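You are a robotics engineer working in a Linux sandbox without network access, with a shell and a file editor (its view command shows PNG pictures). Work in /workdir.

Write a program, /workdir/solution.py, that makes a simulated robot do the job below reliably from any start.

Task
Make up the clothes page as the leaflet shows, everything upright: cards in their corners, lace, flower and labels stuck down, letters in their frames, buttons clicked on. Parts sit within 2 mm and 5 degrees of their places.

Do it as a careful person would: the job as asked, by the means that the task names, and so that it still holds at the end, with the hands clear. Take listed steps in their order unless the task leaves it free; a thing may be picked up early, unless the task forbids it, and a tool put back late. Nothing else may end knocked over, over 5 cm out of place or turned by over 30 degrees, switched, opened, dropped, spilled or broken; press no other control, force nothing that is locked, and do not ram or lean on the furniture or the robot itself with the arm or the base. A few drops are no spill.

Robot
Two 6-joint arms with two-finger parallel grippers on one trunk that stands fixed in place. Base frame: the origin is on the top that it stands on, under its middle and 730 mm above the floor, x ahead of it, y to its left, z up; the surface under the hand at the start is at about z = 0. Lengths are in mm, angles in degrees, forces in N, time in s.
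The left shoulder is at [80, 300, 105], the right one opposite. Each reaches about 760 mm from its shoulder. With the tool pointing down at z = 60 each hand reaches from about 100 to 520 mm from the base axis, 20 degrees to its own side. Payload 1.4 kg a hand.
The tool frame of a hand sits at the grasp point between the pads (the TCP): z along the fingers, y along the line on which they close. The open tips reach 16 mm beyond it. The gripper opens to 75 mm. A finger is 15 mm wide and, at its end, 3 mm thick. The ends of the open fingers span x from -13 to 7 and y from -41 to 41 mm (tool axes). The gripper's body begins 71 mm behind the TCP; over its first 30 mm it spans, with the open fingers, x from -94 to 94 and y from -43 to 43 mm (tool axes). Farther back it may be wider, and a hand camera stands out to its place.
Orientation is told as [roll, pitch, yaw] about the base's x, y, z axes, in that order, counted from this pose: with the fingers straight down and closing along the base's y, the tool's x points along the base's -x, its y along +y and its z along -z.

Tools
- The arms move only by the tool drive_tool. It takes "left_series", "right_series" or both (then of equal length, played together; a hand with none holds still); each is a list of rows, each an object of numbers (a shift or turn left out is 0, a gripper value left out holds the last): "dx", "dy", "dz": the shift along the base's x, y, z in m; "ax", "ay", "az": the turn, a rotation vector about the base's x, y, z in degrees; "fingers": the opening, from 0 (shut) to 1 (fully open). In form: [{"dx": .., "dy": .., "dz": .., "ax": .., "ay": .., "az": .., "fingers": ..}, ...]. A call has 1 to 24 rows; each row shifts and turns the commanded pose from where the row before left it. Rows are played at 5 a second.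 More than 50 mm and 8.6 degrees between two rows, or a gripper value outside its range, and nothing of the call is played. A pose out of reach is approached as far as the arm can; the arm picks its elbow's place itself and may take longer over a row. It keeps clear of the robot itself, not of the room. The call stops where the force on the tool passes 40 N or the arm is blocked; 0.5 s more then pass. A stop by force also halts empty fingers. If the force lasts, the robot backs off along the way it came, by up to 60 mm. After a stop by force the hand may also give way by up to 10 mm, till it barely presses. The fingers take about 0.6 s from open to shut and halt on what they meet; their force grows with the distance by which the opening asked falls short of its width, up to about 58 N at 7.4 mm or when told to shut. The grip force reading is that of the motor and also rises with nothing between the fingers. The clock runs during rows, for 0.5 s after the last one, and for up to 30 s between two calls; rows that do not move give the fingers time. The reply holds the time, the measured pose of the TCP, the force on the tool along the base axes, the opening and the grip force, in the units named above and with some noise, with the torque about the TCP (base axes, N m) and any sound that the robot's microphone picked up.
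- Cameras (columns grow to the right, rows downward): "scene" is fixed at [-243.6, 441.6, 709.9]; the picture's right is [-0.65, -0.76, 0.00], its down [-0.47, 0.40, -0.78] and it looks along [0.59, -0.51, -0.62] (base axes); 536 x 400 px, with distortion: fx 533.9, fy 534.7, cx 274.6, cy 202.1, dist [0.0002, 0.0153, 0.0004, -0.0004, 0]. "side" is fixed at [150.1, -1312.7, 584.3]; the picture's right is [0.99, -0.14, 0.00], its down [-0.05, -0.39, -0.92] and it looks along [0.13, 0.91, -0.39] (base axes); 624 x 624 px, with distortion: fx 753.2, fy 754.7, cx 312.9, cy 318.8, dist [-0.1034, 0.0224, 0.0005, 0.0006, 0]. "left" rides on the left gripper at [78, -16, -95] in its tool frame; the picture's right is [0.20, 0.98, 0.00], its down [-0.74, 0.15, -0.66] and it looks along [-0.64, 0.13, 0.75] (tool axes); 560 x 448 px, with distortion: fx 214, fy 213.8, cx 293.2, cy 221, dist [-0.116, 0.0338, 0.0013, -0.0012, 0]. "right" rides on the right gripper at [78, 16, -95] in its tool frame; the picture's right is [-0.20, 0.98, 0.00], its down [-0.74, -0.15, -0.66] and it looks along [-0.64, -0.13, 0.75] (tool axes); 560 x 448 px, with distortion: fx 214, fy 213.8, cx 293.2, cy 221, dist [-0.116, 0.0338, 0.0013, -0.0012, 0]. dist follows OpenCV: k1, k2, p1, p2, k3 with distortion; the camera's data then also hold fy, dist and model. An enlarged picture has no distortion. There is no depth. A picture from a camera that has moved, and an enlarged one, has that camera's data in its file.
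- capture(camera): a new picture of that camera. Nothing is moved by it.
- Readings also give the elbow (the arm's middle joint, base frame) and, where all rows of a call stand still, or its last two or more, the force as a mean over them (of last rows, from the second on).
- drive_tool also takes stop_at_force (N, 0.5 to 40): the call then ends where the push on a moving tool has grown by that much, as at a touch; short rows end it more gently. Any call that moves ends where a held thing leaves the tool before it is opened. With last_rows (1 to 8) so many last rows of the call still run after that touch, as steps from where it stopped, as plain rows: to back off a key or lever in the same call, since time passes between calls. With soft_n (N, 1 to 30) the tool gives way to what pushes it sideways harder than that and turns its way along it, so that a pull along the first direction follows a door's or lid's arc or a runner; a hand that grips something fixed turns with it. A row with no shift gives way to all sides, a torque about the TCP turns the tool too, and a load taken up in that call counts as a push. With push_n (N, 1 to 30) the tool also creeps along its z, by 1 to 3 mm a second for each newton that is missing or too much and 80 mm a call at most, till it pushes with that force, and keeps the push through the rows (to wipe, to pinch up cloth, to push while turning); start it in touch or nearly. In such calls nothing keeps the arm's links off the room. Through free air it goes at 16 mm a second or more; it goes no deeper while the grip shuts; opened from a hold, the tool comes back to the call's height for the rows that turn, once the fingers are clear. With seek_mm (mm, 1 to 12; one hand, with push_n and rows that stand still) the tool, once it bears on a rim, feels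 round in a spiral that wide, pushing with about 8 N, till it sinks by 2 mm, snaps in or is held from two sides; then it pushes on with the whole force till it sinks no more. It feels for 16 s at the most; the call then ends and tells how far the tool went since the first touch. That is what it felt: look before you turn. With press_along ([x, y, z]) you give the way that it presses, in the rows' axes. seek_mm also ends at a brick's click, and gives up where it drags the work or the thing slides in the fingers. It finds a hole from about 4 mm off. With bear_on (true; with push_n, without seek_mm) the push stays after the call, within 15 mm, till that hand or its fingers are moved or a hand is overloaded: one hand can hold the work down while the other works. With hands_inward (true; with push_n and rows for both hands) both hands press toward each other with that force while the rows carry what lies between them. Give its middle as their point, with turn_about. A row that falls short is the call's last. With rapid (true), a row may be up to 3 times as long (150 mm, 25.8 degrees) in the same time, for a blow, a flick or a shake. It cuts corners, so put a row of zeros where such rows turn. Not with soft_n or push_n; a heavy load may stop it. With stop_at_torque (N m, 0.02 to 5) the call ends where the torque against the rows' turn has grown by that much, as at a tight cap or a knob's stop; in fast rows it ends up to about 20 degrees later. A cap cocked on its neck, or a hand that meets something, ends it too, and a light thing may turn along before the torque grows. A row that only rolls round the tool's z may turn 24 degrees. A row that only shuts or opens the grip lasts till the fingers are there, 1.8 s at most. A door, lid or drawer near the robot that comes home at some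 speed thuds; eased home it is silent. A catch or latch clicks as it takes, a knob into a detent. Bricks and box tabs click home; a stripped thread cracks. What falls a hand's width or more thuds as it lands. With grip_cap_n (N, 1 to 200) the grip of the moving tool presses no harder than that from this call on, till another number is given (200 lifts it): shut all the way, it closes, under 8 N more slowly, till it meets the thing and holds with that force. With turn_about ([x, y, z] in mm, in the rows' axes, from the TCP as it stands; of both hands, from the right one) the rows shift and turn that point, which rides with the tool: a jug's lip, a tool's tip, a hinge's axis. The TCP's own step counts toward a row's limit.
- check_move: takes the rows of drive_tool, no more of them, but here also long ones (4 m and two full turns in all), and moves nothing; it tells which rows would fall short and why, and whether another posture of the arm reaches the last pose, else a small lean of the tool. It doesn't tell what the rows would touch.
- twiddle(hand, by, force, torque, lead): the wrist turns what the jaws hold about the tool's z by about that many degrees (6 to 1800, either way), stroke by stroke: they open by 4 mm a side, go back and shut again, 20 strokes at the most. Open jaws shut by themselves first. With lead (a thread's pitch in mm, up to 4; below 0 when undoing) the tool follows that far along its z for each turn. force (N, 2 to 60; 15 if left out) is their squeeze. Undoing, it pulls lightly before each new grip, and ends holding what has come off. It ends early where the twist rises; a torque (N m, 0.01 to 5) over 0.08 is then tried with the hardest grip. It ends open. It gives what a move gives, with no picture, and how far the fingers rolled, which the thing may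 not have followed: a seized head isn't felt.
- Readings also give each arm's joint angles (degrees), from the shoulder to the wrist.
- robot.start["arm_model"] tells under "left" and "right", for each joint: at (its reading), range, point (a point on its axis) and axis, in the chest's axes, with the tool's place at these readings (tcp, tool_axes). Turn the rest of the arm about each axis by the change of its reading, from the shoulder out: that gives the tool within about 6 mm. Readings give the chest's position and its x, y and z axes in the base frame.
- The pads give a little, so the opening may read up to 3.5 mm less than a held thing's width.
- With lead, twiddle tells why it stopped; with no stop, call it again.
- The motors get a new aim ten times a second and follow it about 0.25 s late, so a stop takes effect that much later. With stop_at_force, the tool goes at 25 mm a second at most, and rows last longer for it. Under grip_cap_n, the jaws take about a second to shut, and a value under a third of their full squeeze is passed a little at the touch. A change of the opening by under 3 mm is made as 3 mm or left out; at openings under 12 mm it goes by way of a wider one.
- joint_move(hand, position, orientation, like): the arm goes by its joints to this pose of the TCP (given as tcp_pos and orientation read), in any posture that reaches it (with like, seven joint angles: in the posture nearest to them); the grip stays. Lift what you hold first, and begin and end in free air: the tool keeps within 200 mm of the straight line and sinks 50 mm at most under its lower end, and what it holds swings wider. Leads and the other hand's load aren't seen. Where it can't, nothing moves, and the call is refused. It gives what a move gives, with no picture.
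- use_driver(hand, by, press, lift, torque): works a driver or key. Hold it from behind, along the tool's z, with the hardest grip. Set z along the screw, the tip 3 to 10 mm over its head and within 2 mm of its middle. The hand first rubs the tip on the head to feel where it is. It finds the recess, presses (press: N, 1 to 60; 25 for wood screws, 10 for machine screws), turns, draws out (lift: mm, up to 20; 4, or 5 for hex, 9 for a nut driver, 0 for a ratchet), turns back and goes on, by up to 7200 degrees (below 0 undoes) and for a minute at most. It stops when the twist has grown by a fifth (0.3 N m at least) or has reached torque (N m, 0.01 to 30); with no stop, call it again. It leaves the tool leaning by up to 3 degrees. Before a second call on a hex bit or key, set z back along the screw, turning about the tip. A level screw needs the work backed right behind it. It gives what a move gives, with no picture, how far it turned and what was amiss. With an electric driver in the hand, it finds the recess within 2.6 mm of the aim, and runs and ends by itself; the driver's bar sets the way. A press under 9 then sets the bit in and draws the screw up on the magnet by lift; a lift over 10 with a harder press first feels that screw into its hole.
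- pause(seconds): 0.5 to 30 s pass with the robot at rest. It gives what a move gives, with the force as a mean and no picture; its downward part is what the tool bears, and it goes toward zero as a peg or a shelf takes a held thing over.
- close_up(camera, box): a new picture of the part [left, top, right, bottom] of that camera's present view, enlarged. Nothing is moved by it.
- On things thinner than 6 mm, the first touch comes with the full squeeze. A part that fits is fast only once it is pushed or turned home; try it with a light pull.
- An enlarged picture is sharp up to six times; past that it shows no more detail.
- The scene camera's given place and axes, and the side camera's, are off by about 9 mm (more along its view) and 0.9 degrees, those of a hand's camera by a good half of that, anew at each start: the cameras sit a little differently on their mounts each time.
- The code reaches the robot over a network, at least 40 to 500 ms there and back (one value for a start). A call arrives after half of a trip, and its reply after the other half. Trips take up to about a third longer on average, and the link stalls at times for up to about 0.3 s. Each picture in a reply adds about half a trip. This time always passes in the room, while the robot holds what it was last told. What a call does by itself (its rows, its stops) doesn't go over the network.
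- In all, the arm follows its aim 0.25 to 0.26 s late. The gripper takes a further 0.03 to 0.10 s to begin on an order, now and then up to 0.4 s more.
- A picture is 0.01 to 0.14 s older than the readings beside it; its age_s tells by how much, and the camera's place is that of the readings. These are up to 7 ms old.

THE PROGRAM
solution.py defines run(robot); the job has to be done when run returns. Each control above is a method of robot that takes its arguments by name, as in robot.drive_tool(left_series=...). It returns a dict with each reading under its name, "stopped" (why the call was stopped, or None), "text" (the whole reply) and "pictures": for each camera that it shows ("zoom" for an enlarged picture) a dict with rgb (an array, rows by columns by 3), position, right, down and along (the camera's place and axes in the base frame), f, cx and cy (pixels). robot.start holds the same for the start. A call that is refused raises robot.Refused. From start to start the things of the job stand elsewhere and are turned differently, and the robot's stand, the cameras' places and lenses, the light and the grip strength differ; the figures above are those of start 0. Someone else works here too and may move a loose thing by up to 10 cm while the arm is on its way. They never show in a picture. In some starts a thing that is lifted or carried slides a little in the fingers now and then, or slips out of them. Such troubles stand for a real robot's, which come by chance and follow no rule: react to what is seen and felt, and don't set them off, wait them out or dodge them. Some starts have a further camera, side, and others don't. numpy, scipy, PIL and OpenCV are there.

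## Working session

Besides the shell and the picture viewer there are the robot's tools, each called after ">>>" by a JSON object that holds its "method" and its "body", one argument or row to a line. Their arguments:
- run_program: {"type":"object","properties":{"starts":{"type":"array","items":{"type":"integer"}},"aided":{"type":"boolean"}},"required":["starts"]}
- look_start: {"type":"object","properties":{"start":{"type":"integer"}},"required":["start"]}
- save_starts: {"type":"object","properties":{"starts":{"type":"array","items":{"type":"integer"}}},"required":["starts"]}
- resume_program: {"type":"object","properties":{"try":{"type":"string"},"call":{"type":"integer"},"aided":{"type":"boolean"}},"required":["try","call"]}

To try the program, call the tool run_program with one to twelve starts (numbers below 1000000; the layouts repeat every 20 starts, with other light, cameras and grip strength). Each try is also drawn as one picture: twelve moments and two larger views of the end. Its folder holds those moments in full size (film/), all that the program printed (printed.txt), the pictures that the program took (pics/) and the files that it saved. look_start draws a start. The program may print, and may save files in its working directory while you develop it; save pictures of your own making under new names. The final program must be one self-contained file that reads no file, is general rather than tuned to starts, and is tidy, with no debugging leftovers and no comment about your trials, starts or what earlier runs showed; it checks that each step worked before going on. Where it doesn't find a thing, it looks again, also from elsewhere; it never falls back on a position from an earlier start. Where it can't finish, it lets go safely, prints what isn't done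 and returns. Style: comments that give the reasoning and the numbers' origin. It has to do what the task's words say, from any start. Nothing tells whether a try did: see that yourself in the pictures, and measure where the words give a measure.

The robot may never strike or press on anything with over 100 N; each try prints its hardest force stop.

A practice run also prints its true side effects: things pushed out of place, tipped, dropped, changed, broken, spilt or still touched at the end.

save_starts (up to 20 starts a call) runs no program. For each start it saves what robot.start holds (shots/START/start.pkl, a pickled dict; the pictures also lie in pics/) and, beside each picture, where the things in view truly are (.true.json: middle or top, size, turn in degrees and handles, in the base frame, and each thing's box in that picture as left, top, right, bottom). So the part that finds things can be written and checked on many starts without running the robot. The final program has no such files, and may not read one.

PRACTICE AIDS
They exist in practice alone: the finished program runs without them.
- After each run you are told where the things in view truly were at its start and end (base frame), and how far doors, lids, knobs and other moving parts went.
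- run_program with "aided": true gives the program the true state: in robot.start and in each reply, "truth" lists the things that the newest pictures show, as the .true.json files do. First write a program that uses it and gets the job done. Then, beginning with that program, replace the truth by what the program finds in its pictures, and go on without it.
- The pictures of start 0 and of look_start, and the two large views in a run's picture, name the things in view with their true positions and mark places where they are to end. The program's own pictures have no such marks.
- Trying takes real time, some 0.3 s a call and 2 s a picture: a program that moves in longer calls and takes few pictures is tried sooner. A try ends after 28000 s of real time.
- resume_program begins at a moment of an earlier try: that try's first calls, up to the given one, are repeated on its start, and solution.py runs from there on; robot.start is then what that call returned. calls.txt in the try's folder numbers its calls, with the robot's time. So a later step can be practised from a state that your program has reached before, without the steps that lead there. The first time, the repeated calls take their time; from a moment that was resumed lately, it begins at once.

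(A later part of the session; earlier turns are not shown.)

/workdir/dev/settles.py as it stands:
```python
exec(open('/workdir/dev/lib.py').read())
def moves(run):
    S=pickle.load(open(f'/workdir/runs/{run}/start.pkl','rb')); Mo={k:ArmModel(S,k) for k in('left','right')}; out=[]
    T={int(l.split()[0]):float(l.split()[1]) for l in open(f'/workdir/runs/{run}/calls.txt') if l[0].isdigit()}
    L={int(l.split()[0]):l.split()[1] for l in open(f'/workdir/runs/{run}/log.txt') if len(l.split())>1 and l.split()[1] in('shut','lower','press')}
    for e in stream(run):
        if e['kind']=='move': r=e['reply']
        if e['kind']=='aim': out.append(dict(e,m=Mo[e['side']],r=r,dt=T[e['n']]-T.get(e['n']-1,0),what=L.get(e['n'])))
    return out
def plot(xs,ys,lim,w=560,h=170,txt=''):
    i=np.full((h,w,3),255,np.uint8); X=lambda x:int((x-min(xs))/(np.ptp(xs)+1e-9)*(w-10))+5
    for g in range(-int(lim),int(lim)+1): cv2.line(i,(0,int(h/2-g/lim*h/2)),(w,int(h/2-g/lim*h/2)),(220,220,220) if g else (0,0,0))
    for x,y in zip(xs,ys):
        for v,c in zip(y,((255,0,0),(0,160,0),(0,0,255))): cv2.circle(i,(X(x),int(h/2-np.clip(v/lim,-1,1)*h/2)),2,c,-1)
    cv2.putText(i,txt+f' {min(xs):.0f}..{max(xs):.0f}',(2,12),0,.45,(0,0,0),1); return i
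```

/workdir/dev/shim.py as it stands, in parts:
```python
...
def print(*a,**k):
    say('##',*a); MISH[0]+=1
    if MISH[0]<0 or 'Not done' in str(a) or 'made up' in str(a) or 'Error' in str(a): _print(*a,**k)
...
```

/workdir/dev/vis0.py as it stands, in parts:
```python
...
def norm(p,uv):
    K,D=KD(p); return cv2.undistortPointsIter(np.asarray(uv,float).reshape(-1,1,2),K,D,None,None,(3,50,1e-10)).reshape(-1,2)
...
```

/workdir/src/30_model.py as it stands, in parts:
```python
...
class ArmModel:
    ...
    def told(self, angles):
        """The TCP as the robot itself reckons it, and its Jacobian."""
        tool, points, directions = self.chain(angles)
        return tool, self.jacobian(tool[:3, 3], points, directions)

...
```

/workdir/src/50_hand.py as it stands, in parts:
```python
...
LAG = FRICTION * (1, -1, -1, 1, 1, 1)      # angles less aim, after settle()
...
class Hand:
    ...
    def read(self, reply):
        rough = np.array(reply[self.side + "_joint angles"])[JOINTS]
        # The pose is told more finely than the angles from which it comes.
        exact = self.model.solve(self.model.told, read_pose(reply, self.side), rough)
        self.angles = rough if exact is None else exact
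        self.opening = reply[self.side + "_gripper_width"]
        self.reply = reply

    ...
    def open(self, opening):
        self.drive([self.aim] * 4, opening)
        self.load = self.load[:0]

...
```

```bash
cd /workdir; cat > /tmp/o.py <<'E'
exec(open('/workdir/dev/settles.py').read())
R=[];Z=[]
for run in sorted(os.path.basename(d) for d in glob.glob('runs/01[35]_*')):
    Mv=moves(run)
    for a,b in zip(Mv,Mv[1:]):
        if a['side']!=b['side'] or a['what'] or b['what']: continue
        d=b['aim']-a['aim']; J=a['m'].told(a['q'])[1]; la=a['q']-a['aim']; lb=b['q']-b['aim']
        if abs(d).max()==0:
            if a['m'].told(a['q'])[0][2,3]>60 and b['r'][b['side']+'_gripper_width']<8: Z.append((run,la,b['q']-a['q']))
        elif norm((J@d)[:3])<6 and a['dt']>2.2:
            x=lb-la+(0.6*np.clip(la-LAG,-1.5,1.5) if run<'016' and run>'015' else 0); x/=1.414
            R.append((run,a['q'][2],x,J@x))
E=np.array([r[1] for r in R]); X=np.array([r[2] for r in R]); C=np.array([r[3] for r in R]); sd=lambda x:1.25*abs(x).mean(0)
for lo,hi in ((30,55),(55,75),(75,100),(100,150)):
    k=(E>lo)&(E<=hi); print(lo,k.sum(),sd(X[k]),sd(C[k]))
for run in sorted({r[0] for r in R}):
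    k=np.array([r[0]==run for r in R])&(E<100)
    if k.sum()>4: print(run,k.sum(),sd(X[k]),sd(C[k]))
k=E<100; print(np.corrcoef(np.clip(X[k],-1,1).T)[1:4,1:4])
for z in Z: print(*z)
E
python /tmp/o.py
```

```text
30 110 [0.07 0.16 0.41 0.29 0.16 0.13] [0.5  0.54 1.59 0.16 0.17 0.11]
55 223 [0.07 0.11 0.26 0.21 0.12 0.13] [0.6  0.49 0.99 0.14 0.13 0.12]
75 128 [0.07 0.1  0.18 0.17 0.14 0.15] [0.59 0.44 0.84 0.15 0.13 0.14]
100 190 [0.09 0.12 0.12 0.14 0.13 0.14] [0.38 0.37 0.51 0.13 0.14 0.12]
013_start20 27 [0.04 0.07 0.21 0.18 0.13 0.11] [0.49 0.48 0.82 0.16 0.11 0.11]
013_start22 20 [0.08 0.12 0.23 0.14 0.17 0.13] [0.48 0.6  0.96 0.17 0.11 0.1 ]
013_start24 53 [0.07 0.08 0.21 0.19 0.15 0.12] [0.52 0.51 0.96 0.17 0.12 0.12]
013_start25 28 [0.04 0.12 0.17 0.17 0.12 0.12] [0.35 0.42 0.89 0.13 0.13 0.13]
013_start26 232 [0.07 0.13 0.29 0.24 0.14 0.14] [0.62 0.48 1.1  0.14 0.15 0.13]
013_start36 38 [0.08 0.13 0.37 0.28 0.14 0.16] [0.55 0.41 1.36 0.13 0.16 0.12]
015_start27 6 [0.08 0.09 0.31 0.18 0.14 0.18] [0.65 0.54 1.45 0.1  0.23 0.15]
015_start30 13 [0.07 0.17 0.28 0.24 0.1  0.13] [0.28 0.57 1.37 0.13 0.13 0.12]
015_start36 10 [0.06 0.17 0.23 0.2  0.05 0.18] [0.63 0.33 0.87 0.07 0.11 0.16]
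015_start38 18 [0.07 0.13 0.36 0.25 0.13 0.13] [0.9  0.8  1.57 0.2  0.17 0.12]
015_start39 7 [0.08 0.13 0.21 0.17 0.11 0.06] [0.69 0.5  0.7  0.16 0.11 0.09]
[[ 1.   -0.48  0.39]
 [-0.48  1.   -0.85]
 [ 0.39 -0.85  1.  ]]
013_start20 [0.2  0.56 0.39 0.04 0.19 0.08] [-0.14 -0.04 -0.32  0.34 -0.14 -0.03]
013_start20 [ 0.11  0.61  0.67 -0.3   0.09  0.02] [-0.06 -0.31 -0.27  0.36  0.06  0.13]
013_start20 [-0.04  0.3   0.82 -0.14  0.08 -0.03] [ 0.11 -0.02 -0.38  0.26  0.    0.1 ]
013_start26 [ 0.02  0.74  0.48 -0.16  0.01  0.02] [ 0.01 -0.14  0.04 -0.18 -0.01  0.01]
013_start26 [ 0.18  1.12 -0.13  0.2   0.08  0.08] [-0.   -0.33 -0.45  0.28 -0.   -0.01]
013_start26 [ 0.25  1.45 -0.41  0.01  0.05  0.06] [-0.04 -0.4  -0.14  0.26 -0.03  0.16]
013_start36 [ 0.19 -0.44  0.5  -0.31  0.08  0.08] [-0.06  0.42 -0.93  0.65 -0.    0.02]
```

```bash
cd /workdir && ls && wc -l src/*
```

```text
__pycache__
build.sh
dev
lg
mont.py
pics
runs
shots
show
sm
solution.py
src
start0
v
   18 src/00_head.py
   80 src/10_geometry.py
   42 src/15_kit.py
  131 src/17_parts.py
  182 src/20_view.py
   36 src/22_grid.py
  152 src/25_fit.py
  168 src/30_model.py
   97 src/40_room.py
  218 src/42_find.py
   35 src/45_fingers.py
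  237 src/50_hand.py
  144 src/60_plan.py
  191 src/65_move.py
  194 src/70_job.py
 1925 total
```

```bash
cd /workdir && cat src/50_hand.py
```

```text
# ---------------------------------------------------------------------------------------------
# One arm with its gripper and camera
# ---------------------------------------------------------------------------------------------

# The motors hold like springs of 80 N m/rad (arm) and 10 N m/rad (wrist); here in N mm/degree^2.
STIFFNESS = np.array([80, 80, 80, 10, 10, 10]) * 1000 * DEGREE ** 2
# A joint sticks until its aim is this many degrees ahead of it.
FRICTION = np.array([0.3, 0.65, 0.43, 0.45, 0.45, 0.35])
LAG = FRICTION * (1, -1, -1, 1, 1, 1)      # angles less aim, after settle()
SHOULDER = np.eye(6)[1]
HOVER = 35
# Parts of a hand camera's picture: all that is clear of the gripper; the jaws with the page
# before them; the fingertips alone.
WIDE_BOX, JAWS_BOX, TIPS_BOX = (130, 20, 460, 284), (190, 90, 410, 266), (240, 155, 360, 251)


class Mishap(Exception):
    """A step did not go as planned, so the hand has to get clear and look again."""


def pointing(place, yaw, tilt=0.0, lean=0.0):
    """Hand pose. At yaw 0 the jaws close along X and the camera looks on from -Y; a positive
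    tilt lowers the camera's side."""
    down = np.array([[0, -1, 0], [-1, 0, 0], [0, 0, -1.0]])
    return pose(place, rot(0, 0, yaw) @ rot(0, lean, 0) @ rot(tilt, 0, 0) @ down)


class Hand:
    def __init__(self, robot, side, room):
        self.robot, self.side, self.room = robot, side, room
        self.outward = 1 if side == "right" else -1
        self.model = ArmModel(robot.start, side)
        self.lens = View(robot.start["pictures"][side], np.eye(4))
        self.white = np.ones(3, np.float32)
        self.read(robot.start)
        self.aim = self.angles.copy()    # where the motors are told to be
        self.drift = np.eye(4)           # true pose = drift @ modelled pose, hereabouts
        self.views = []                  # the pictures taken hereabouts
        self.load = np.zeros((0, 3))     # corners of the held part, in the hand frame
        self.clicks = 0
        self.parked = False

    def call(self, control, **arguments):
        reply = getattr(self.robot, control)(**arguments)
        self.clicks += any(sound in reply["text"] for sound in ("click", "snap"))
        return reply

    def read(self, reply):
        rough = np.array(reply[self.side + "_joint angles"])[JOINTS]
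        # The pose is told more finely than the angles from which it comes.
        exact = self.model.solve(self.model.told, read_pose(reply, self.side), rough)
        self.angles = rough if exact is None else exact
        self.opening = reply[self.side + "_gripper_width"]
        self.reply = reply

    def frame(self):
        return self.drift @ self.model.hand(self.angles)[0]

    def foot(self):
        """Where the arm stands."""
        return apply(self.model.stand(), self.model.points[0])[:2]

    def drive(self, path, opening=None, **options):
        """Leads the motors' aim through these angles, one row each."""
        rows, last = [], self.model.told(self.aim)[0]
        for angles in path:
            tool = self.model.told(angles)[0]
            step = gap(last, tool)
            count = int(max(norm(step[:3]) / 49, norm(step[3:]) / 8.5)) + 1
            values = np.r_[step[:3] / 1000, step[3:]] / count
            rows += [dict(zip(("dx", "dy", "dz", "ax", "ay", "az"), values.tolist())) for _ in range(count)]
            last = tool
        if opening is not None:
            rows[0]["fingers"] = float(np.clip(opening / FULL_OPENING, 0, 1))
        self.parked = False
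        for first in range(0, len(rows), 24):
            self.read(self.call("drive_tool", **{self.side + "_series": rows[first:first + 24]}, **options))
            trouble = self.reply["stopped"] or next((key for key in self.reply if "out of reach" in key), None)
            if trouble:
                # Either ends the call, with the motors' aim set to where they are.
                self.aim = self.angles.copy()
                raise Mishap(trouble)
        self.aim = np.array(path[-1])

    def travel(self, goal, opening=None):
        """Goes to a pose in free air, by the joints, lifted at the shoulder over what is in the way."""
        self.drift, self.views = np.eye(4), []
        end = self.model.postures(goal)[0]
        step = gap(self.model.hand(self.aim)[0], goal)
        count = int(max(norm(step[:3]) / 35, np.abs(end - self.aim).max() / 7.5, norm(step[3:]) / 7.5)) + 2
        path = np.linspace(self.aim, end, 3 * count + 1)
        hands, slopes = zip(*map(self.model.hand, path))
        points = np.vstack([jaws(max(self.opening, opening or 0)), BODY, self.load])
        short = np.clip(14 - headroom(grown(self.room.heights(), 10), hands, points), 0, 80)
        lift = np.minimum(np.maximum.accumulate(short), np.maximum.accumulate(short[::-1])[::-1])
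        lift = maximum_filter1d(lift, 7) / np.minimum(np.array(slopes)[:, 2, 1], -3)
        path += np.outer(lift, SHOULDER)
        # A degree less at the elbow takes the hand some 4 mm farther from the arm's own shoulder.
        path[1:, 2] -= maximum_filter1d(np.maximum(15 - self.model.shoulder_room(path[1:]), 0), 7) / 3.5
        path = list(path[::3])
        self.drive(path[:int(lift[0] < -1)] + path + [end] * 2, opening)
        if np.abs(self.angles - end).max() > 8:
            self.aim = self.angles.copy()
            raise Mishap(f"the {self.side} arm fell short of its goal")

    def settle(self, goal):
        """Goes to a nearby pose. Friction leaves each joint short by the same angle every time
        that it comes from the same side, so all of them come in slowly from a posture 20 mm up."""
        angles = self.model.solve(self.model.hand, inverse(self.drift) @ goal, self.angles)
        if angles is None or (angles < self.model.low).any() or (angles > self.model.high).any():
            raise Mishap(f"the {self.side} arm does not reach")
        slopes = self.model.hand(angles)[1]
        back = np.array([1.1, -1.7, -1.3, 0, 0, 1.5])
        back[3:5] = -np.linalg.solve(slopes[:2, 3:5], slopes[:2] @ back)
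        self.drive([angles - LAG + back * share for share in (1, 1, 0.7, 0.45, 0.25, 0.1, 0, 0, 0)])
        # Rows are steps, whose small errors add up; most of a miss is put down to that.
        self.aim += 0.6 * np.clip(self.angles - angles, -1.5, 1.5)

    def settle_within(self, goal, across, up):
        """Settles again and again; gives whether the hand got that near."""
        for _ in range(6):
            self.settle(goal)
            miss = gap(self.frame(), goal)
            if norm(miss[:2]) < across and abs(miss[2]) < up:
                return True
            if miss[2] < -5:
                break      # it stands on something
        return False

    def lift(self, height):
        """Goes straight up. Each joint's aim first takes up its friction, so that all start together."""
        start = self.model.hand(self.angles)[0]
        ends = [raised(start, height * share) for share in (0, 0.1, 0.25, 0.45, 0.7, 1)]
        path = self.model.postures(ends)
        path = np.clip(path + self.angles - path[0], self.model.low + 1, self.model.high - 1)
        self.drive(path + FRICTION * np.clip((path[-1] - path[0]) * HOVER / height, -1, 1))

    def lower(self, depth):
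        """Lets the hand down by the shoulder alone; the other joints stick and add no error."""
        goal = self.aim - depth * SHOULDER / self.model.hand(self.angles)[1][2, 1]
        self.drive([*np.linspace(self.aim, goal, int(depth / 2) + 2)[1:], goal, goal])

    def descent(self):
        """The step that a millimetre of lower() makes."""
        slopes = self.model.hand(self.angles)[1][:, 1]
        return slopes / -slopes[2]

    def press(self, resting, force):
        """Winds the motors' springs up from the aim `resting`, so that they push straight down."""
        goal = resting - force * self.model.hand(self.angles)[1][2] / STIFFNESS
        self.drive([*np.linspace(self.aim, goal, 4)[1:], goal, goal, goal])

    def shut(self, force):
        """The jolt of the jaws frees the stuck joints, so the motors are first told to stay where they are."""
        self.drive([self.angles] * 5, 0, grip_cap_n=force)

    def open(self, opening):
        self.drive([self.aim] * 4, opening)
        self.load = self.load[:0]

    def look(self, box=None, part=None):
        """A picture, placed by the arm's model and then by the mat's grid and the page's dots."""
        if box is None:
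            picture = self.call("capture", camera=self.side)["pictures"][self.side]
        else:
            picture = self.call("close_up", camera=self.side, box=[int(edge) for edge in box])["pictures"]["zoom"]
        model = self.model
        camera, slopes = model.camera(self.angles)
        view = View(picture, self.drift @ camera)
        view.white, view.relief = self.white, self.room.heights(without=part)
        hide_gripper(view, model.fingertips, self.opening)
        if len(model.sightings) < 5 and not find_page(view):
            return view
        scatter = model.scatter(slopes)
        doubt = np.linalg.inv(self.views[-1].ties) if self.views else slopes @ model.doubt @ slopes.T + 4 * scatter
        view.ties = np.linalg.inv(doubt + scatter)
        # Once the page has been seen, it counts rather than the mat, on which it may have shifted.
        if not any(earlier.dots for earlier in self.views):
            view.bars = fit_grid(view)
        view.dots = fit_dots(view, find_dots(view, 104))
        if not self.views and (view.dots > 30 or view.bars > 24):
            model.learn(self.angles, view.camera)
        self.drift = view.camera @ inverse(model.camera(self.angles)[0])
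        self.views.append(view)
        return view

    def box(self, spot, radius):
        """The part of the picture that shows this much round a spot."""
        pixels = self.lens.project(spot + radius * np.c_[circle(8), np.zeros(8)], self.frame() @ inverse(self.model.fingertips))
        low, high = pixels.min(axis=0) - 8, pixels.max(axis=0) + 8
        half = self.lens.size / 2 * np.clip(((high - low) / self.lens.size).max(), 1 / 6, 0.7)
        middle = np.clip((low + high) / 2, half, self.lens.size - half)
        return np.r_[middle - half, middle + half]

    def vantage(self, spot, height, yaws, slant=0.35):
        """(cost, hand pose) for looking down on a spot, past the fingers, from about this height,
        slant and one of these sides; the cost is infinite if there is no such pose."""
        eye = inverse(self.model.fingertips)[:3, 3]
        hands, costs = [], []
        for yaw, turn, tilt in itertools.product(yaws, range(-45, 46, 15), range(-20, 41, 10)):
            axes, ahead = pointing(spot, yaw + turn, tilt)[:3, :3], rot(0, 0, yaw + turn)[:, 1]
            for back, extra in itertools.product((-0.1, 0.15, 0.35, 0.55, 0.8, 1.1), (0, -25, 25, 50)):
                if 2 < np.degrees(np.arctan(back)) - tilt < 24:
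                    hands.append(pose(spot + (height + extra) * (UP - back * ahead) - axes @ eye, axes))
                    costs.append(abs(turn) / 4 + abs(tilt) / 2 + 40 * abs(back - slant) + abs(extra) / 2)
        room = headroom(grown(self.room.heights(), 10), hands, np.vstack([jaws(12), jaws(FULL_OPENING), BODY]))
        costs = np.where((self.model.spare(hands) > 4) & (room > 15), costs, np.inf)
        return costs.min(), hands[costs.argmin()]

    def calibrate(self):
        """Looks at the page from all round, which shows the arm's errors, and at the fingertips."""
        out, whites = self.outward, []
        for x, y, z, yaw, tilt, lean in ((50, -40, 80, 10, 0, 0), (20, -50, 65, 0, 0, 0), (70, -20, 65, 50, 10, 8),
                                         (60, 0, 50, 95, 25, 0), (50, 20, 50, 135, 0, -8), (30, 0, 40, 90, -10, 0),
                                         (20, -20, 40, 40, 25, -10), (10, -30, 50, -40, -5, 10),
                                         (0, -10, 50, -55, 20, 0), (0, 0, 35, 0, 25, 0)):
            goal = pointing((out * x, y, z if self.model.sightings else 80), out * yaw, tilt, out * lean)
            nearer = [moved(goal, (out * 8 * k, -6 * k, 0)) for k in range(25)]
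            reached = self.model.spare(nearer) > 4
            if reached.any():
                self.travel(nearer[reached.argmax()], 12)
                view = self.look(WIDE_BOX)
                if view.dots > 30:
                    whites.append(page_white(view))
        if len(whites) < 5:
            raise Mishap(f"the {self.side} camera does not find the page")
        self.white = np.median(whites, axis=0)
        self.model.fingertips = inverse(moved(np.eye(4), self.model.errors[14:])) @ self.model.fingertips
        self.travel(pointing((-14 + out * 43, -72, 27), 0), 38)
        self.model.fingertips = measure_fingertips(self.look(TIPS_BOX), self.model.fingertips, self.opening)

    def park(self):
        if not self.parked:
            self.travel(pointing((*self.foot() + (self.outward * 150, 150), 120), -self.outward * 45, 15))
            self.parked = True
```

```bash
cd /workdir && cat src/60_plan.py src/65_move.py
```

```text
# ---------------------------------------------------------------------------------------------
# Which hand takes a part how, and whether it has to be set down and taken anew on the way
# ---------------------------------------------------------------------------------------------

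TIP_CLEARANCE = 1.2        # over a flat part's underside, which keeps the fingers off the glue
TILT_STEP = 5
SLACKS = {6: 0, 3.5: 1.5, 2: 6}    # room between an open finger and the part, and what it costs
MOVE_COST = 10             # all costs are in tenths of the bother of one more move

Move = collections.namedtuple("Move", "hand index grasp width source slack target release final")


@functools.lru_cache
def grasps(kind):
    """Hand poses in a part's frame, indexed [way of closing, tilt, offset]; their widths and costs."""
    size, ways = SHAPES[kind].size, [rot(0, 0, yaw) for yaw in (0, 90, 180, 270)]
    if kind in ("tile", "button"):
        ways += [rot(0, 90, 0), rot(0, -90, 0)]
        # Fingers that reach past the middle hold best; shallow grips get into tight places.
        offsets = [((x, 0, depth), abs(x) + cost) for x in (0, -3, 3)
                   for depth, cost in ((2.5, 0), (0.5, 0.4), (-1.5, 2), (-3.5, 6))]
        upright = np.array([[pointing((0, 0, 0), 0, tilt) @ pose(offset) for offset, _ in offsets]
                            for tilt in range(0, 360, TILT_STEP)])
        costs = [cost for _, cost in offsets]
    else:
        pad = np.array([(x, 0, -h) for h in np.arange(0, 12, 0.5) for x in np.arange(FINGER_BACK - h, FINGER_FRONT, 0.4)])
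        lowest = -size[2] / 2 + (6 if kind == "flower" else TIP_CLEARANCE)
        upright, shifts = [], (0, -2, 2, -4.5, 4.5)
        for tilt in range(-35, 36, TILT_STEP):
            hand = pointing((0, 0, 0), 0, tilt)
            hand = raised(hand, lowest - apply(hand, pad)[:, 2].min())
            touching = apply(hand, pad)
            middle = touching[touching[:, 2] < size[2] / 2, 1].mean()
            upright.append([moved(hand, (0, shift - middle, 0)) for shift in shifts])
        costs = np.abs(shifts) / 2
    hands = np.array([pose(axes=way) @ upright for way in ways])
    widths = np.round(abs(hands[..., :3, 1]) @ size)
    return hands, widths, np.where(widths < FULL_OPENING - 12, costs, np.inf)


class Planner:
    def __init__(self, room, hands, part):
        self.hands, self.part = hands, part
        self.heights = room.heights(without=part)
        self.tight, self.wide = grown(self.heights, 2), grown(self.heights, 10)
        self.grasps, self.widths, self.costs = grasps(part.kind)

    def ease(self, frame, final=False):
        """What it costs each hand to use each grasp on the part at this pose, and the slack for it."""
        costs, slacks = np.full((len(self.hands), *self.widths.shape), np.inf), np.zeros(self.widths.shape)
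        for width in np.unique(self.widths[np.isfinite(self.costs)]):
            usable = (self.widths == width) & (self.grasps[..., :3, 2] @ frame[2, :3] < -np.cos(42 * DEGREE))
            if not usable.any():
                continue
            poses = frame @ self.grasps[usable]
            body = headroom(self.wide, poses, BODY)
            shut = headroom(self.tight, poses, jaws(width))
            rooms = np.minimum(shut, [headroom(self.tight, poses, jaws(width + 2 * slack)) for slack in SLACKS])
            cramped = np.where(rooms > 0.7, np.maximum(2.5 - rooms, 0) + np.c_[list(SLACKS.values())], np.inf)
            slacks[usable] = np.array(list(SLACKS))[cramped.argmin(axis=0)]
            tilt = np.degrees(np.arcsin(-poses[:, 2, 0]))
            # With the camera's side low, it looks into the hand's own shadow.
            cost = cramped.min(axis=0) + abs(tilt) / 12 + final * np.maximum(tilt - 15, 0) / 4
            cost += np.where(body > 4, np.maximum(12 - body, 0) / 3, np.inf)
            for k, hand in enumerate(self.hands):
                spare = np.minimum(hand.model.spare(poses), hand.model.spare(pose(UP * HOVER) @ poses))
                costs[k][usable] = cost + np.where(spare > 3, np.maximum(9 - spare, 0) / 3, np.inf)
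        return costs, slacks

    def best_of(self, frames, final=False):
        """ease() over several (pose, cost) that would all do, and which one is best for each grasp."""
        costs, slacks = zip(*(self.ease(frame, final) for frame, _ in frames))
        costs = np.array([cost + extra for cost, (_, extra) in zip(costs, frames)])
        choice = costs.argmin(axis=0)
        return costs.min(axis=0), lambda index: (frames[choice[index]][0], slacks[choice[index]][index[1:]])

    def spins(self, frame):
        """A button is the same however it is turned about its axis."""
        turns = range(0, 90, 10) if self.part.kind == "button" else (0,)
        return [(frame @ pose(axes=rot(0, 0, turn)), 0) for turn in turns]

    def rests(self):
        """Poses in which a tile or button may be set down: each way up, at a clear spot before
        each arm and at one between the arms."""
        feet = np.array([hand.foot() for hand in self.hands])
        level = grown(self.heights, 28) + grown(-self.heights, 28) == 0
        crowded = grown(self.heights, 115) - self.heights
        wishes = [foot + (-130 * hand.outward, 230) for foot, hand in zip(feet, self.hands)] + [feet.mean(axis=0) + (0, 75)]
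        for wish in wishes:
            spots = sheet(wish - 120, wish + 120, 6).reshape(-1, 3)
            spots[:, 2] = under(self.heights, spots)
            usable = under(level, spots) & np.isin(spots[:, 2], (TABLE, MAT)) & (spots[:, 1] > feet[0, 1] + 50)
            costs = np.where(usable, norm(spots[:, :2] - wish, axis=1) + 2 * under(crowded, spots), np.inf)
            spot = spots[costs.argmin()]
            x, y = min(spot[:2] - feet, key=norm)
            for axes in Rotation.create_group("O").as_matrix()[:24 * usable.any()]:
                frame = pose(spot, rot(0, 0, np.arctan2(y, x) / DEGREE) @ axes)
                yield raised(frame, spot[2] - foot_of(self.part, frame))

    def set_downs(self, rest):
        """ease() at a rest, and the same for getting there: the hand tilts too little to turn a
        part over, so it may let go of it on an edge, well short of where it would topple."""
        costs, slacks = self.ease(rest)
        most = (35 if abs(rest[2, 2]) > 0.5 else 20) // TILT_STEP
        tips = np.arange(-most, most + 1)
        tipped = np.array([np.roll(costs, -tip, axis=2) + (tip / 2) ** 2 + abs(tip) / 2 for tip in tips])
        choice = tips[tipped.argmin(axis=0)].astype(np.int8)

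        def target(index):
            _, way, tilt, offset = index
            like = way, (tilt + choice[index]) % costs.shape[2], offset
            frame = rest @ self.grasps[like] @ inverse(self.grasps[index[1:]])
            return raised(frame, foot_of(self.part, rest) - foot_of(self.part, frame)), slacks[like]
        return costs, tipped.min(axis=0) + norm(rest[:3, 3] - self.part.pose[:3, 3]) / 200, target

    def next_move(self, aside=False):
        """The first move of the cheapest way to the part's place, or just to a clear spot."""
        part = self.part
        # A part that is taken a little askew squares itself up between the fingers.
        skews = [(moved(part.pose, (0, 0, 0, 0, 0, yaw)), 8) for yaw in (-12, 12) if part.kind == "tile"]
        taking, source = self.best_of(self.spins(part.pose) + skews)
        taking = taking + self.costs + MOVE_COST
        for index in part.failed_grasps:
            taking[index[:2]] += 4
        placing, target = self.best_of(self.spins(part.place), final=True)
        options = [] if aside else [(taking + placing, target, True)]

        if part.tumbles and (aside or options[0][0].min() > 2.4 * MOVE_COST):
            rests = [self.set_downs(rest) for rest in self.rests()]
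            remaining = np.zeros(len(rests))
            onward = placing
            for _ in range(0 if aside else 4):
                remaining = [(retaking + self.costs + onward).min() + MOVE_COST for retaking, _, _ in rests]
                onward = np.min([placing] + [laying + rest for (_, laying, _), rest in zip(rests, remaining)], axis=0)
            options += [(taking + laying + rest, target, False) for (_, laying, target), rest in zip(rests, remaining)]

        costs, target, final = min(options, key=lambda option: option[0].min(), default=(taking + np.inf, None, None))
        if not np.isfinite(costs.min()):
            return None
        index = np.unravel_index(costs.argmin(), costs.shape)
        return Move(self.hands[index[0]], index, self.grasps[index[1:]], self.widths[index[1:]],
                    *source(index), *target(index), final)


# ---------------------------------------------------------------------------------------------
# One move of one part
# ---------------------------------------------------------------------------------------------

# Newtons. Cards buckle and the flower crushes in a hard grip; a button must not slip as it is pushed on.
GRIPS = {"card": 12, "lace": 15, "flower": 12, "label": 25, "tile": 30, "button": 50}
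GLUE_PRESS, CLICK_PRESSES = 9, (10, 14, 18, 22, 26, 30)


class Handling:
    def __init__(self, part, move):
        self.part, self.move, self.hand = part, move, move.hand
        self.held = None       # the part's pose in the hand frame
        self.taken_at = None

    def carry_out(self):
        try:
            self.take()
            if self.move.final:
                self.put()
            else:
                self.lay(self.move.target @ self.move.grasp, foot_of(self.part, self.move.target), self.move.release)
        except Mishap:
            self.part.failed_grasps.append(self.move.index)
            self.get_clear()
            raise

    def take(self):
        hand, part, move = self.hand, self.part, self.move
        goal = move.source @ move.grasp
        hand.travel(raised(goal, HOVER), move.width + 2 * move.slack)
        hand.settle(raised(goal, part.corners()[:, 2].max() + 9 - goal[2, 3]))
        seen, share = track(hand.look(WIDE_BOX, part), part, part.pose, loosely(part, 0.2, 0.3),
                            np.outer((-3, 0, 3), UP), 8)
        if share < POOR_FIT:
            raise Mishap("it is not where it was seen")
        source, part.pose = seen @ inverse(part.pose) @ move.source, seen
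        if not hand.settle_within(source @ move.grasp, min(1.3, move.slack / 2), 0.7 if part.is_flat else 1):
            raise Mishap("the fingers do not get round it")
        hand.shut(GRIPS[part.kind])
        if not -4 < hand.opening - move.width < 2:
            raise Mishap(f"the fingers closed to {hand.opening} mm on its {move.width} mm")

        # The pads have centred and squared it, and it still lies at its known height.
        view, frame, meant = hand.look(JAWS_BOX, part), hand.frame(), inverse(move.grasp)
        guess = frame @ moved(meant, gap(meant, inverse(frame) @ source) * (1, 0, 1, 0, 1, 0))
        ties = firmness([9, 0.5, 9, 1, 9, 1], frame[:3, :3]) + loosely(part, 0.2, 3 if part.tumbles else 0.4)
        seen, share = track(view, part, guess, ties, np.zeros((1, 3)), 3)
        self.held = inverse(frame) @ (guess if share < POOR_FIT else seen)
        self.taken_at = frame, foot_of(part, part.pose), move.slack
        hand.load, part.pose = part.corners(self.held), None
        hand.lift(HOVER)

    def holds(self):
        return self.held is not None and self.hand.opening > self.move.width - 5

    def watch(self, box=JAWS_BOX, aloft=True):
        """The held part's pose in the hand frame, by a new picture."""
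        hand, part = self.hand, self.part
        if not self.holds():
            raise Mishap("it slipped out of the fingers")
        view, frame = hand.look(box, part), hand.frame()
        guess, axes = frame @ self.held, frame[:3, :3]
        free = np.repeat([1, 0.01 if part.kind == "flower" else 1], 3)
        seen, share = track(view, part, guess, firmness(free * (1, 0.5, 0.6 if part.is_flat else 0.2, 0.5, 1, 0.5), axes))
        if share < (GOOD_FIT if aloft else POOR_FIT):
            # It may have slid or swung between the pads; the farther, the clearer that has to show.
            other, more = track(view, part, guess, firmness(free * (5, 0.5, 4, 0.5, 15, 0.5), axes),
                                np.outer(range(-30, 31, 5), axes[:, 1]), 12)
            if more - norm(gap(guess, other)) / 130 > max(FAIR_FIT, share + 0.05):
                seen, share, self.held = other, more, inverse(frame) @ other
        if share < POOR_FIT:
            raise Mishap("it can't be made out between the fingers")
        return inverse(frame) @ seen

    def put(self):
        hand, part = self.hand, self.part
        place = self.move.target
        if part.base:
            # What it is glued on has a little play; half way suits both that and the page.
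            place = moved(place, gap(part.place, part.base.pose @ inverse(part.base.place) @ part.place)
                          * (0.5, 0.5, 0, 0, 0, 0.5))
        hand.travel(raised(place @ self.move.grasp, HOVER))
        hand.clicks = 0
        for _ in range(3):
            if self.seat(place, self.line_up(place)):
                break
            hand.lift(12)
        else:
            raise Mishap("it does not go in")
        self.let_go(self.move.release)
        if part.base and part.is_flat:
            self.press_down(place)

    def line_up(self, place):
        """Brings the part to just over its place, from where lower() will land it. Gives its height."""
        hand, part = self.hand, self.part
        # The height at which it first meets something, and the gap kept above that.
        meets, clear = (0, 3.4) if part.base else (STUD_HEIGHT if part.kind == "button" else RIM_HEIGHT, 2.8)
        held, goal = self.watch(WIDE_BOX), raised(place, meets + 9)
        for attempt in range(10):
            if headroom(hand.room.heights(), place @ inverse(held), np.vstack([jaws(self.move.width), BODY])) < -0.7:
                raise Mishap("it sits so in the fingers that they would touch down first")
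            hand.settle(goal @ inverse(held))
            held, descent = self.watch(), hand.descent()
            now = hand.frame() @ held
            height = now[2, 3] - place[2, 3]
            miss = gap(moved(now, descent * (height - meets)), place)
            if (height < meets + clear + 2.5 and norm(miss[:2]) < 0.5 + 0.06 * attempt
                    and (part.tumbles or abs(miss[5]) < 0.7)):
                return height
            goal = moved(raised(place, meets), -descent * clear)
        raise Mishap("it can't be lined up with its place")

    def seat(self, place, height):
        """Lands the part and presses it home. Gives False if it came down on a rim or a stud."""
        hand, part = self.hand, self.part
        part.stuck = part.base is not None      # glue holds from the first touch
        hand.lower(height + 4)
        resting = hand.aim
        hand.press(resting, GLUE_PRESS if part.base else 3)
        hand.press(resting, -2)
        if part.base:
            part.fast = True
            return True
        part.stuck = part.kind == "button" and hand.clicks > 0
        if not part.stuck:
            held = self.watch(aloft=False)
            miss = gap(place, hand.frame() @ held)
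            if norm(miss[:2]) > 1.5 or miss[2] > (2.2 if part.kind == "button" else 1.3):
                return False
        if part.kind == "button":
            part.stuck = True
            for force in CLICK_PRESSES:
                hand.press(resting, force)
                if hand.clicks:
                    break
            hand.press(resting, 0)
            part.fast = hand.clicks > 0
        return True

    def let_go(self, slack):
        self.hand.open(self.move.width + 2 * slack)
        self.part.pose, self.held = self.hand.frame() @ self.held, None
        self.hand.lift(HOVER)

    def press_down(self, place):
        """Presses a glued part down with the fingertips."""
        hand = self.hand
        goal = pose(place[:3, 3], (place @ self.move.grasp)[:3, :3])
        tips = apply(goal, [(FINGER_FRONT, 0, 0), (FINGER_BACK, 0, 0)])
        tip = tips[tips[:, 2] < tips[:, 2].min() + 0.5].mean(axis=0)
        goal = moved(goal, place[:3, 3] + UP * self.part.size[2] / 2 - tip)
        hand.open(6)
        hand.settle(moved(goal, -6 * hand.descent()))
        hand.lower(hand.frame()[2, 3] - goal[2, 3] + 4)
        resting = hand.aim
        hand.press(resting, GLUE_PRESS)
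        hand.press(resting, -2)
        hand.lift(HOVER)

    def lay(self, goal, level, slack):
        """Sets the part down on that level, with the hand at about this pose."""
        hand = self.hand
        goal = raised(goal, level - foot_of(self.part, goal @ self.held))
        hand.travel(raised(goal, HOVER))
        # A stand is narrow; elsewhere some millimetres don't matter.
        hand.settle_within(moved(goal, -7 * hand.descent()), 4 if self.part.tumbles else 1, 3)
        hand.lower(hand.frame()[2, 3] - goal[2, 3] + 1.5)
        self.let_go(slack)

    def get_clear(self):
        """After a mishap: what is still held goes back to where it lay, and the hand rises."""
        hand, part = self.hand, self.part
        for _ in range(3):
            try:
                if self.holds() and not part.stuck:
                    hand.lift(20)
                # By now empty fingers have had the time to shut.
                if self.holds() and not part.stuck:
                    self.lay(*self.taken_at)
                elif self.held is not None:
                    self.let_go(self.move.release)
                else:
                    hand.open(max(hand.opening + 4, self.move.width + 2 * self.move.slack))
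                    hand.lift(HOVER)
                return
            except Mishap as mishap:
                print(f"{part.name}: {mishap}")
```

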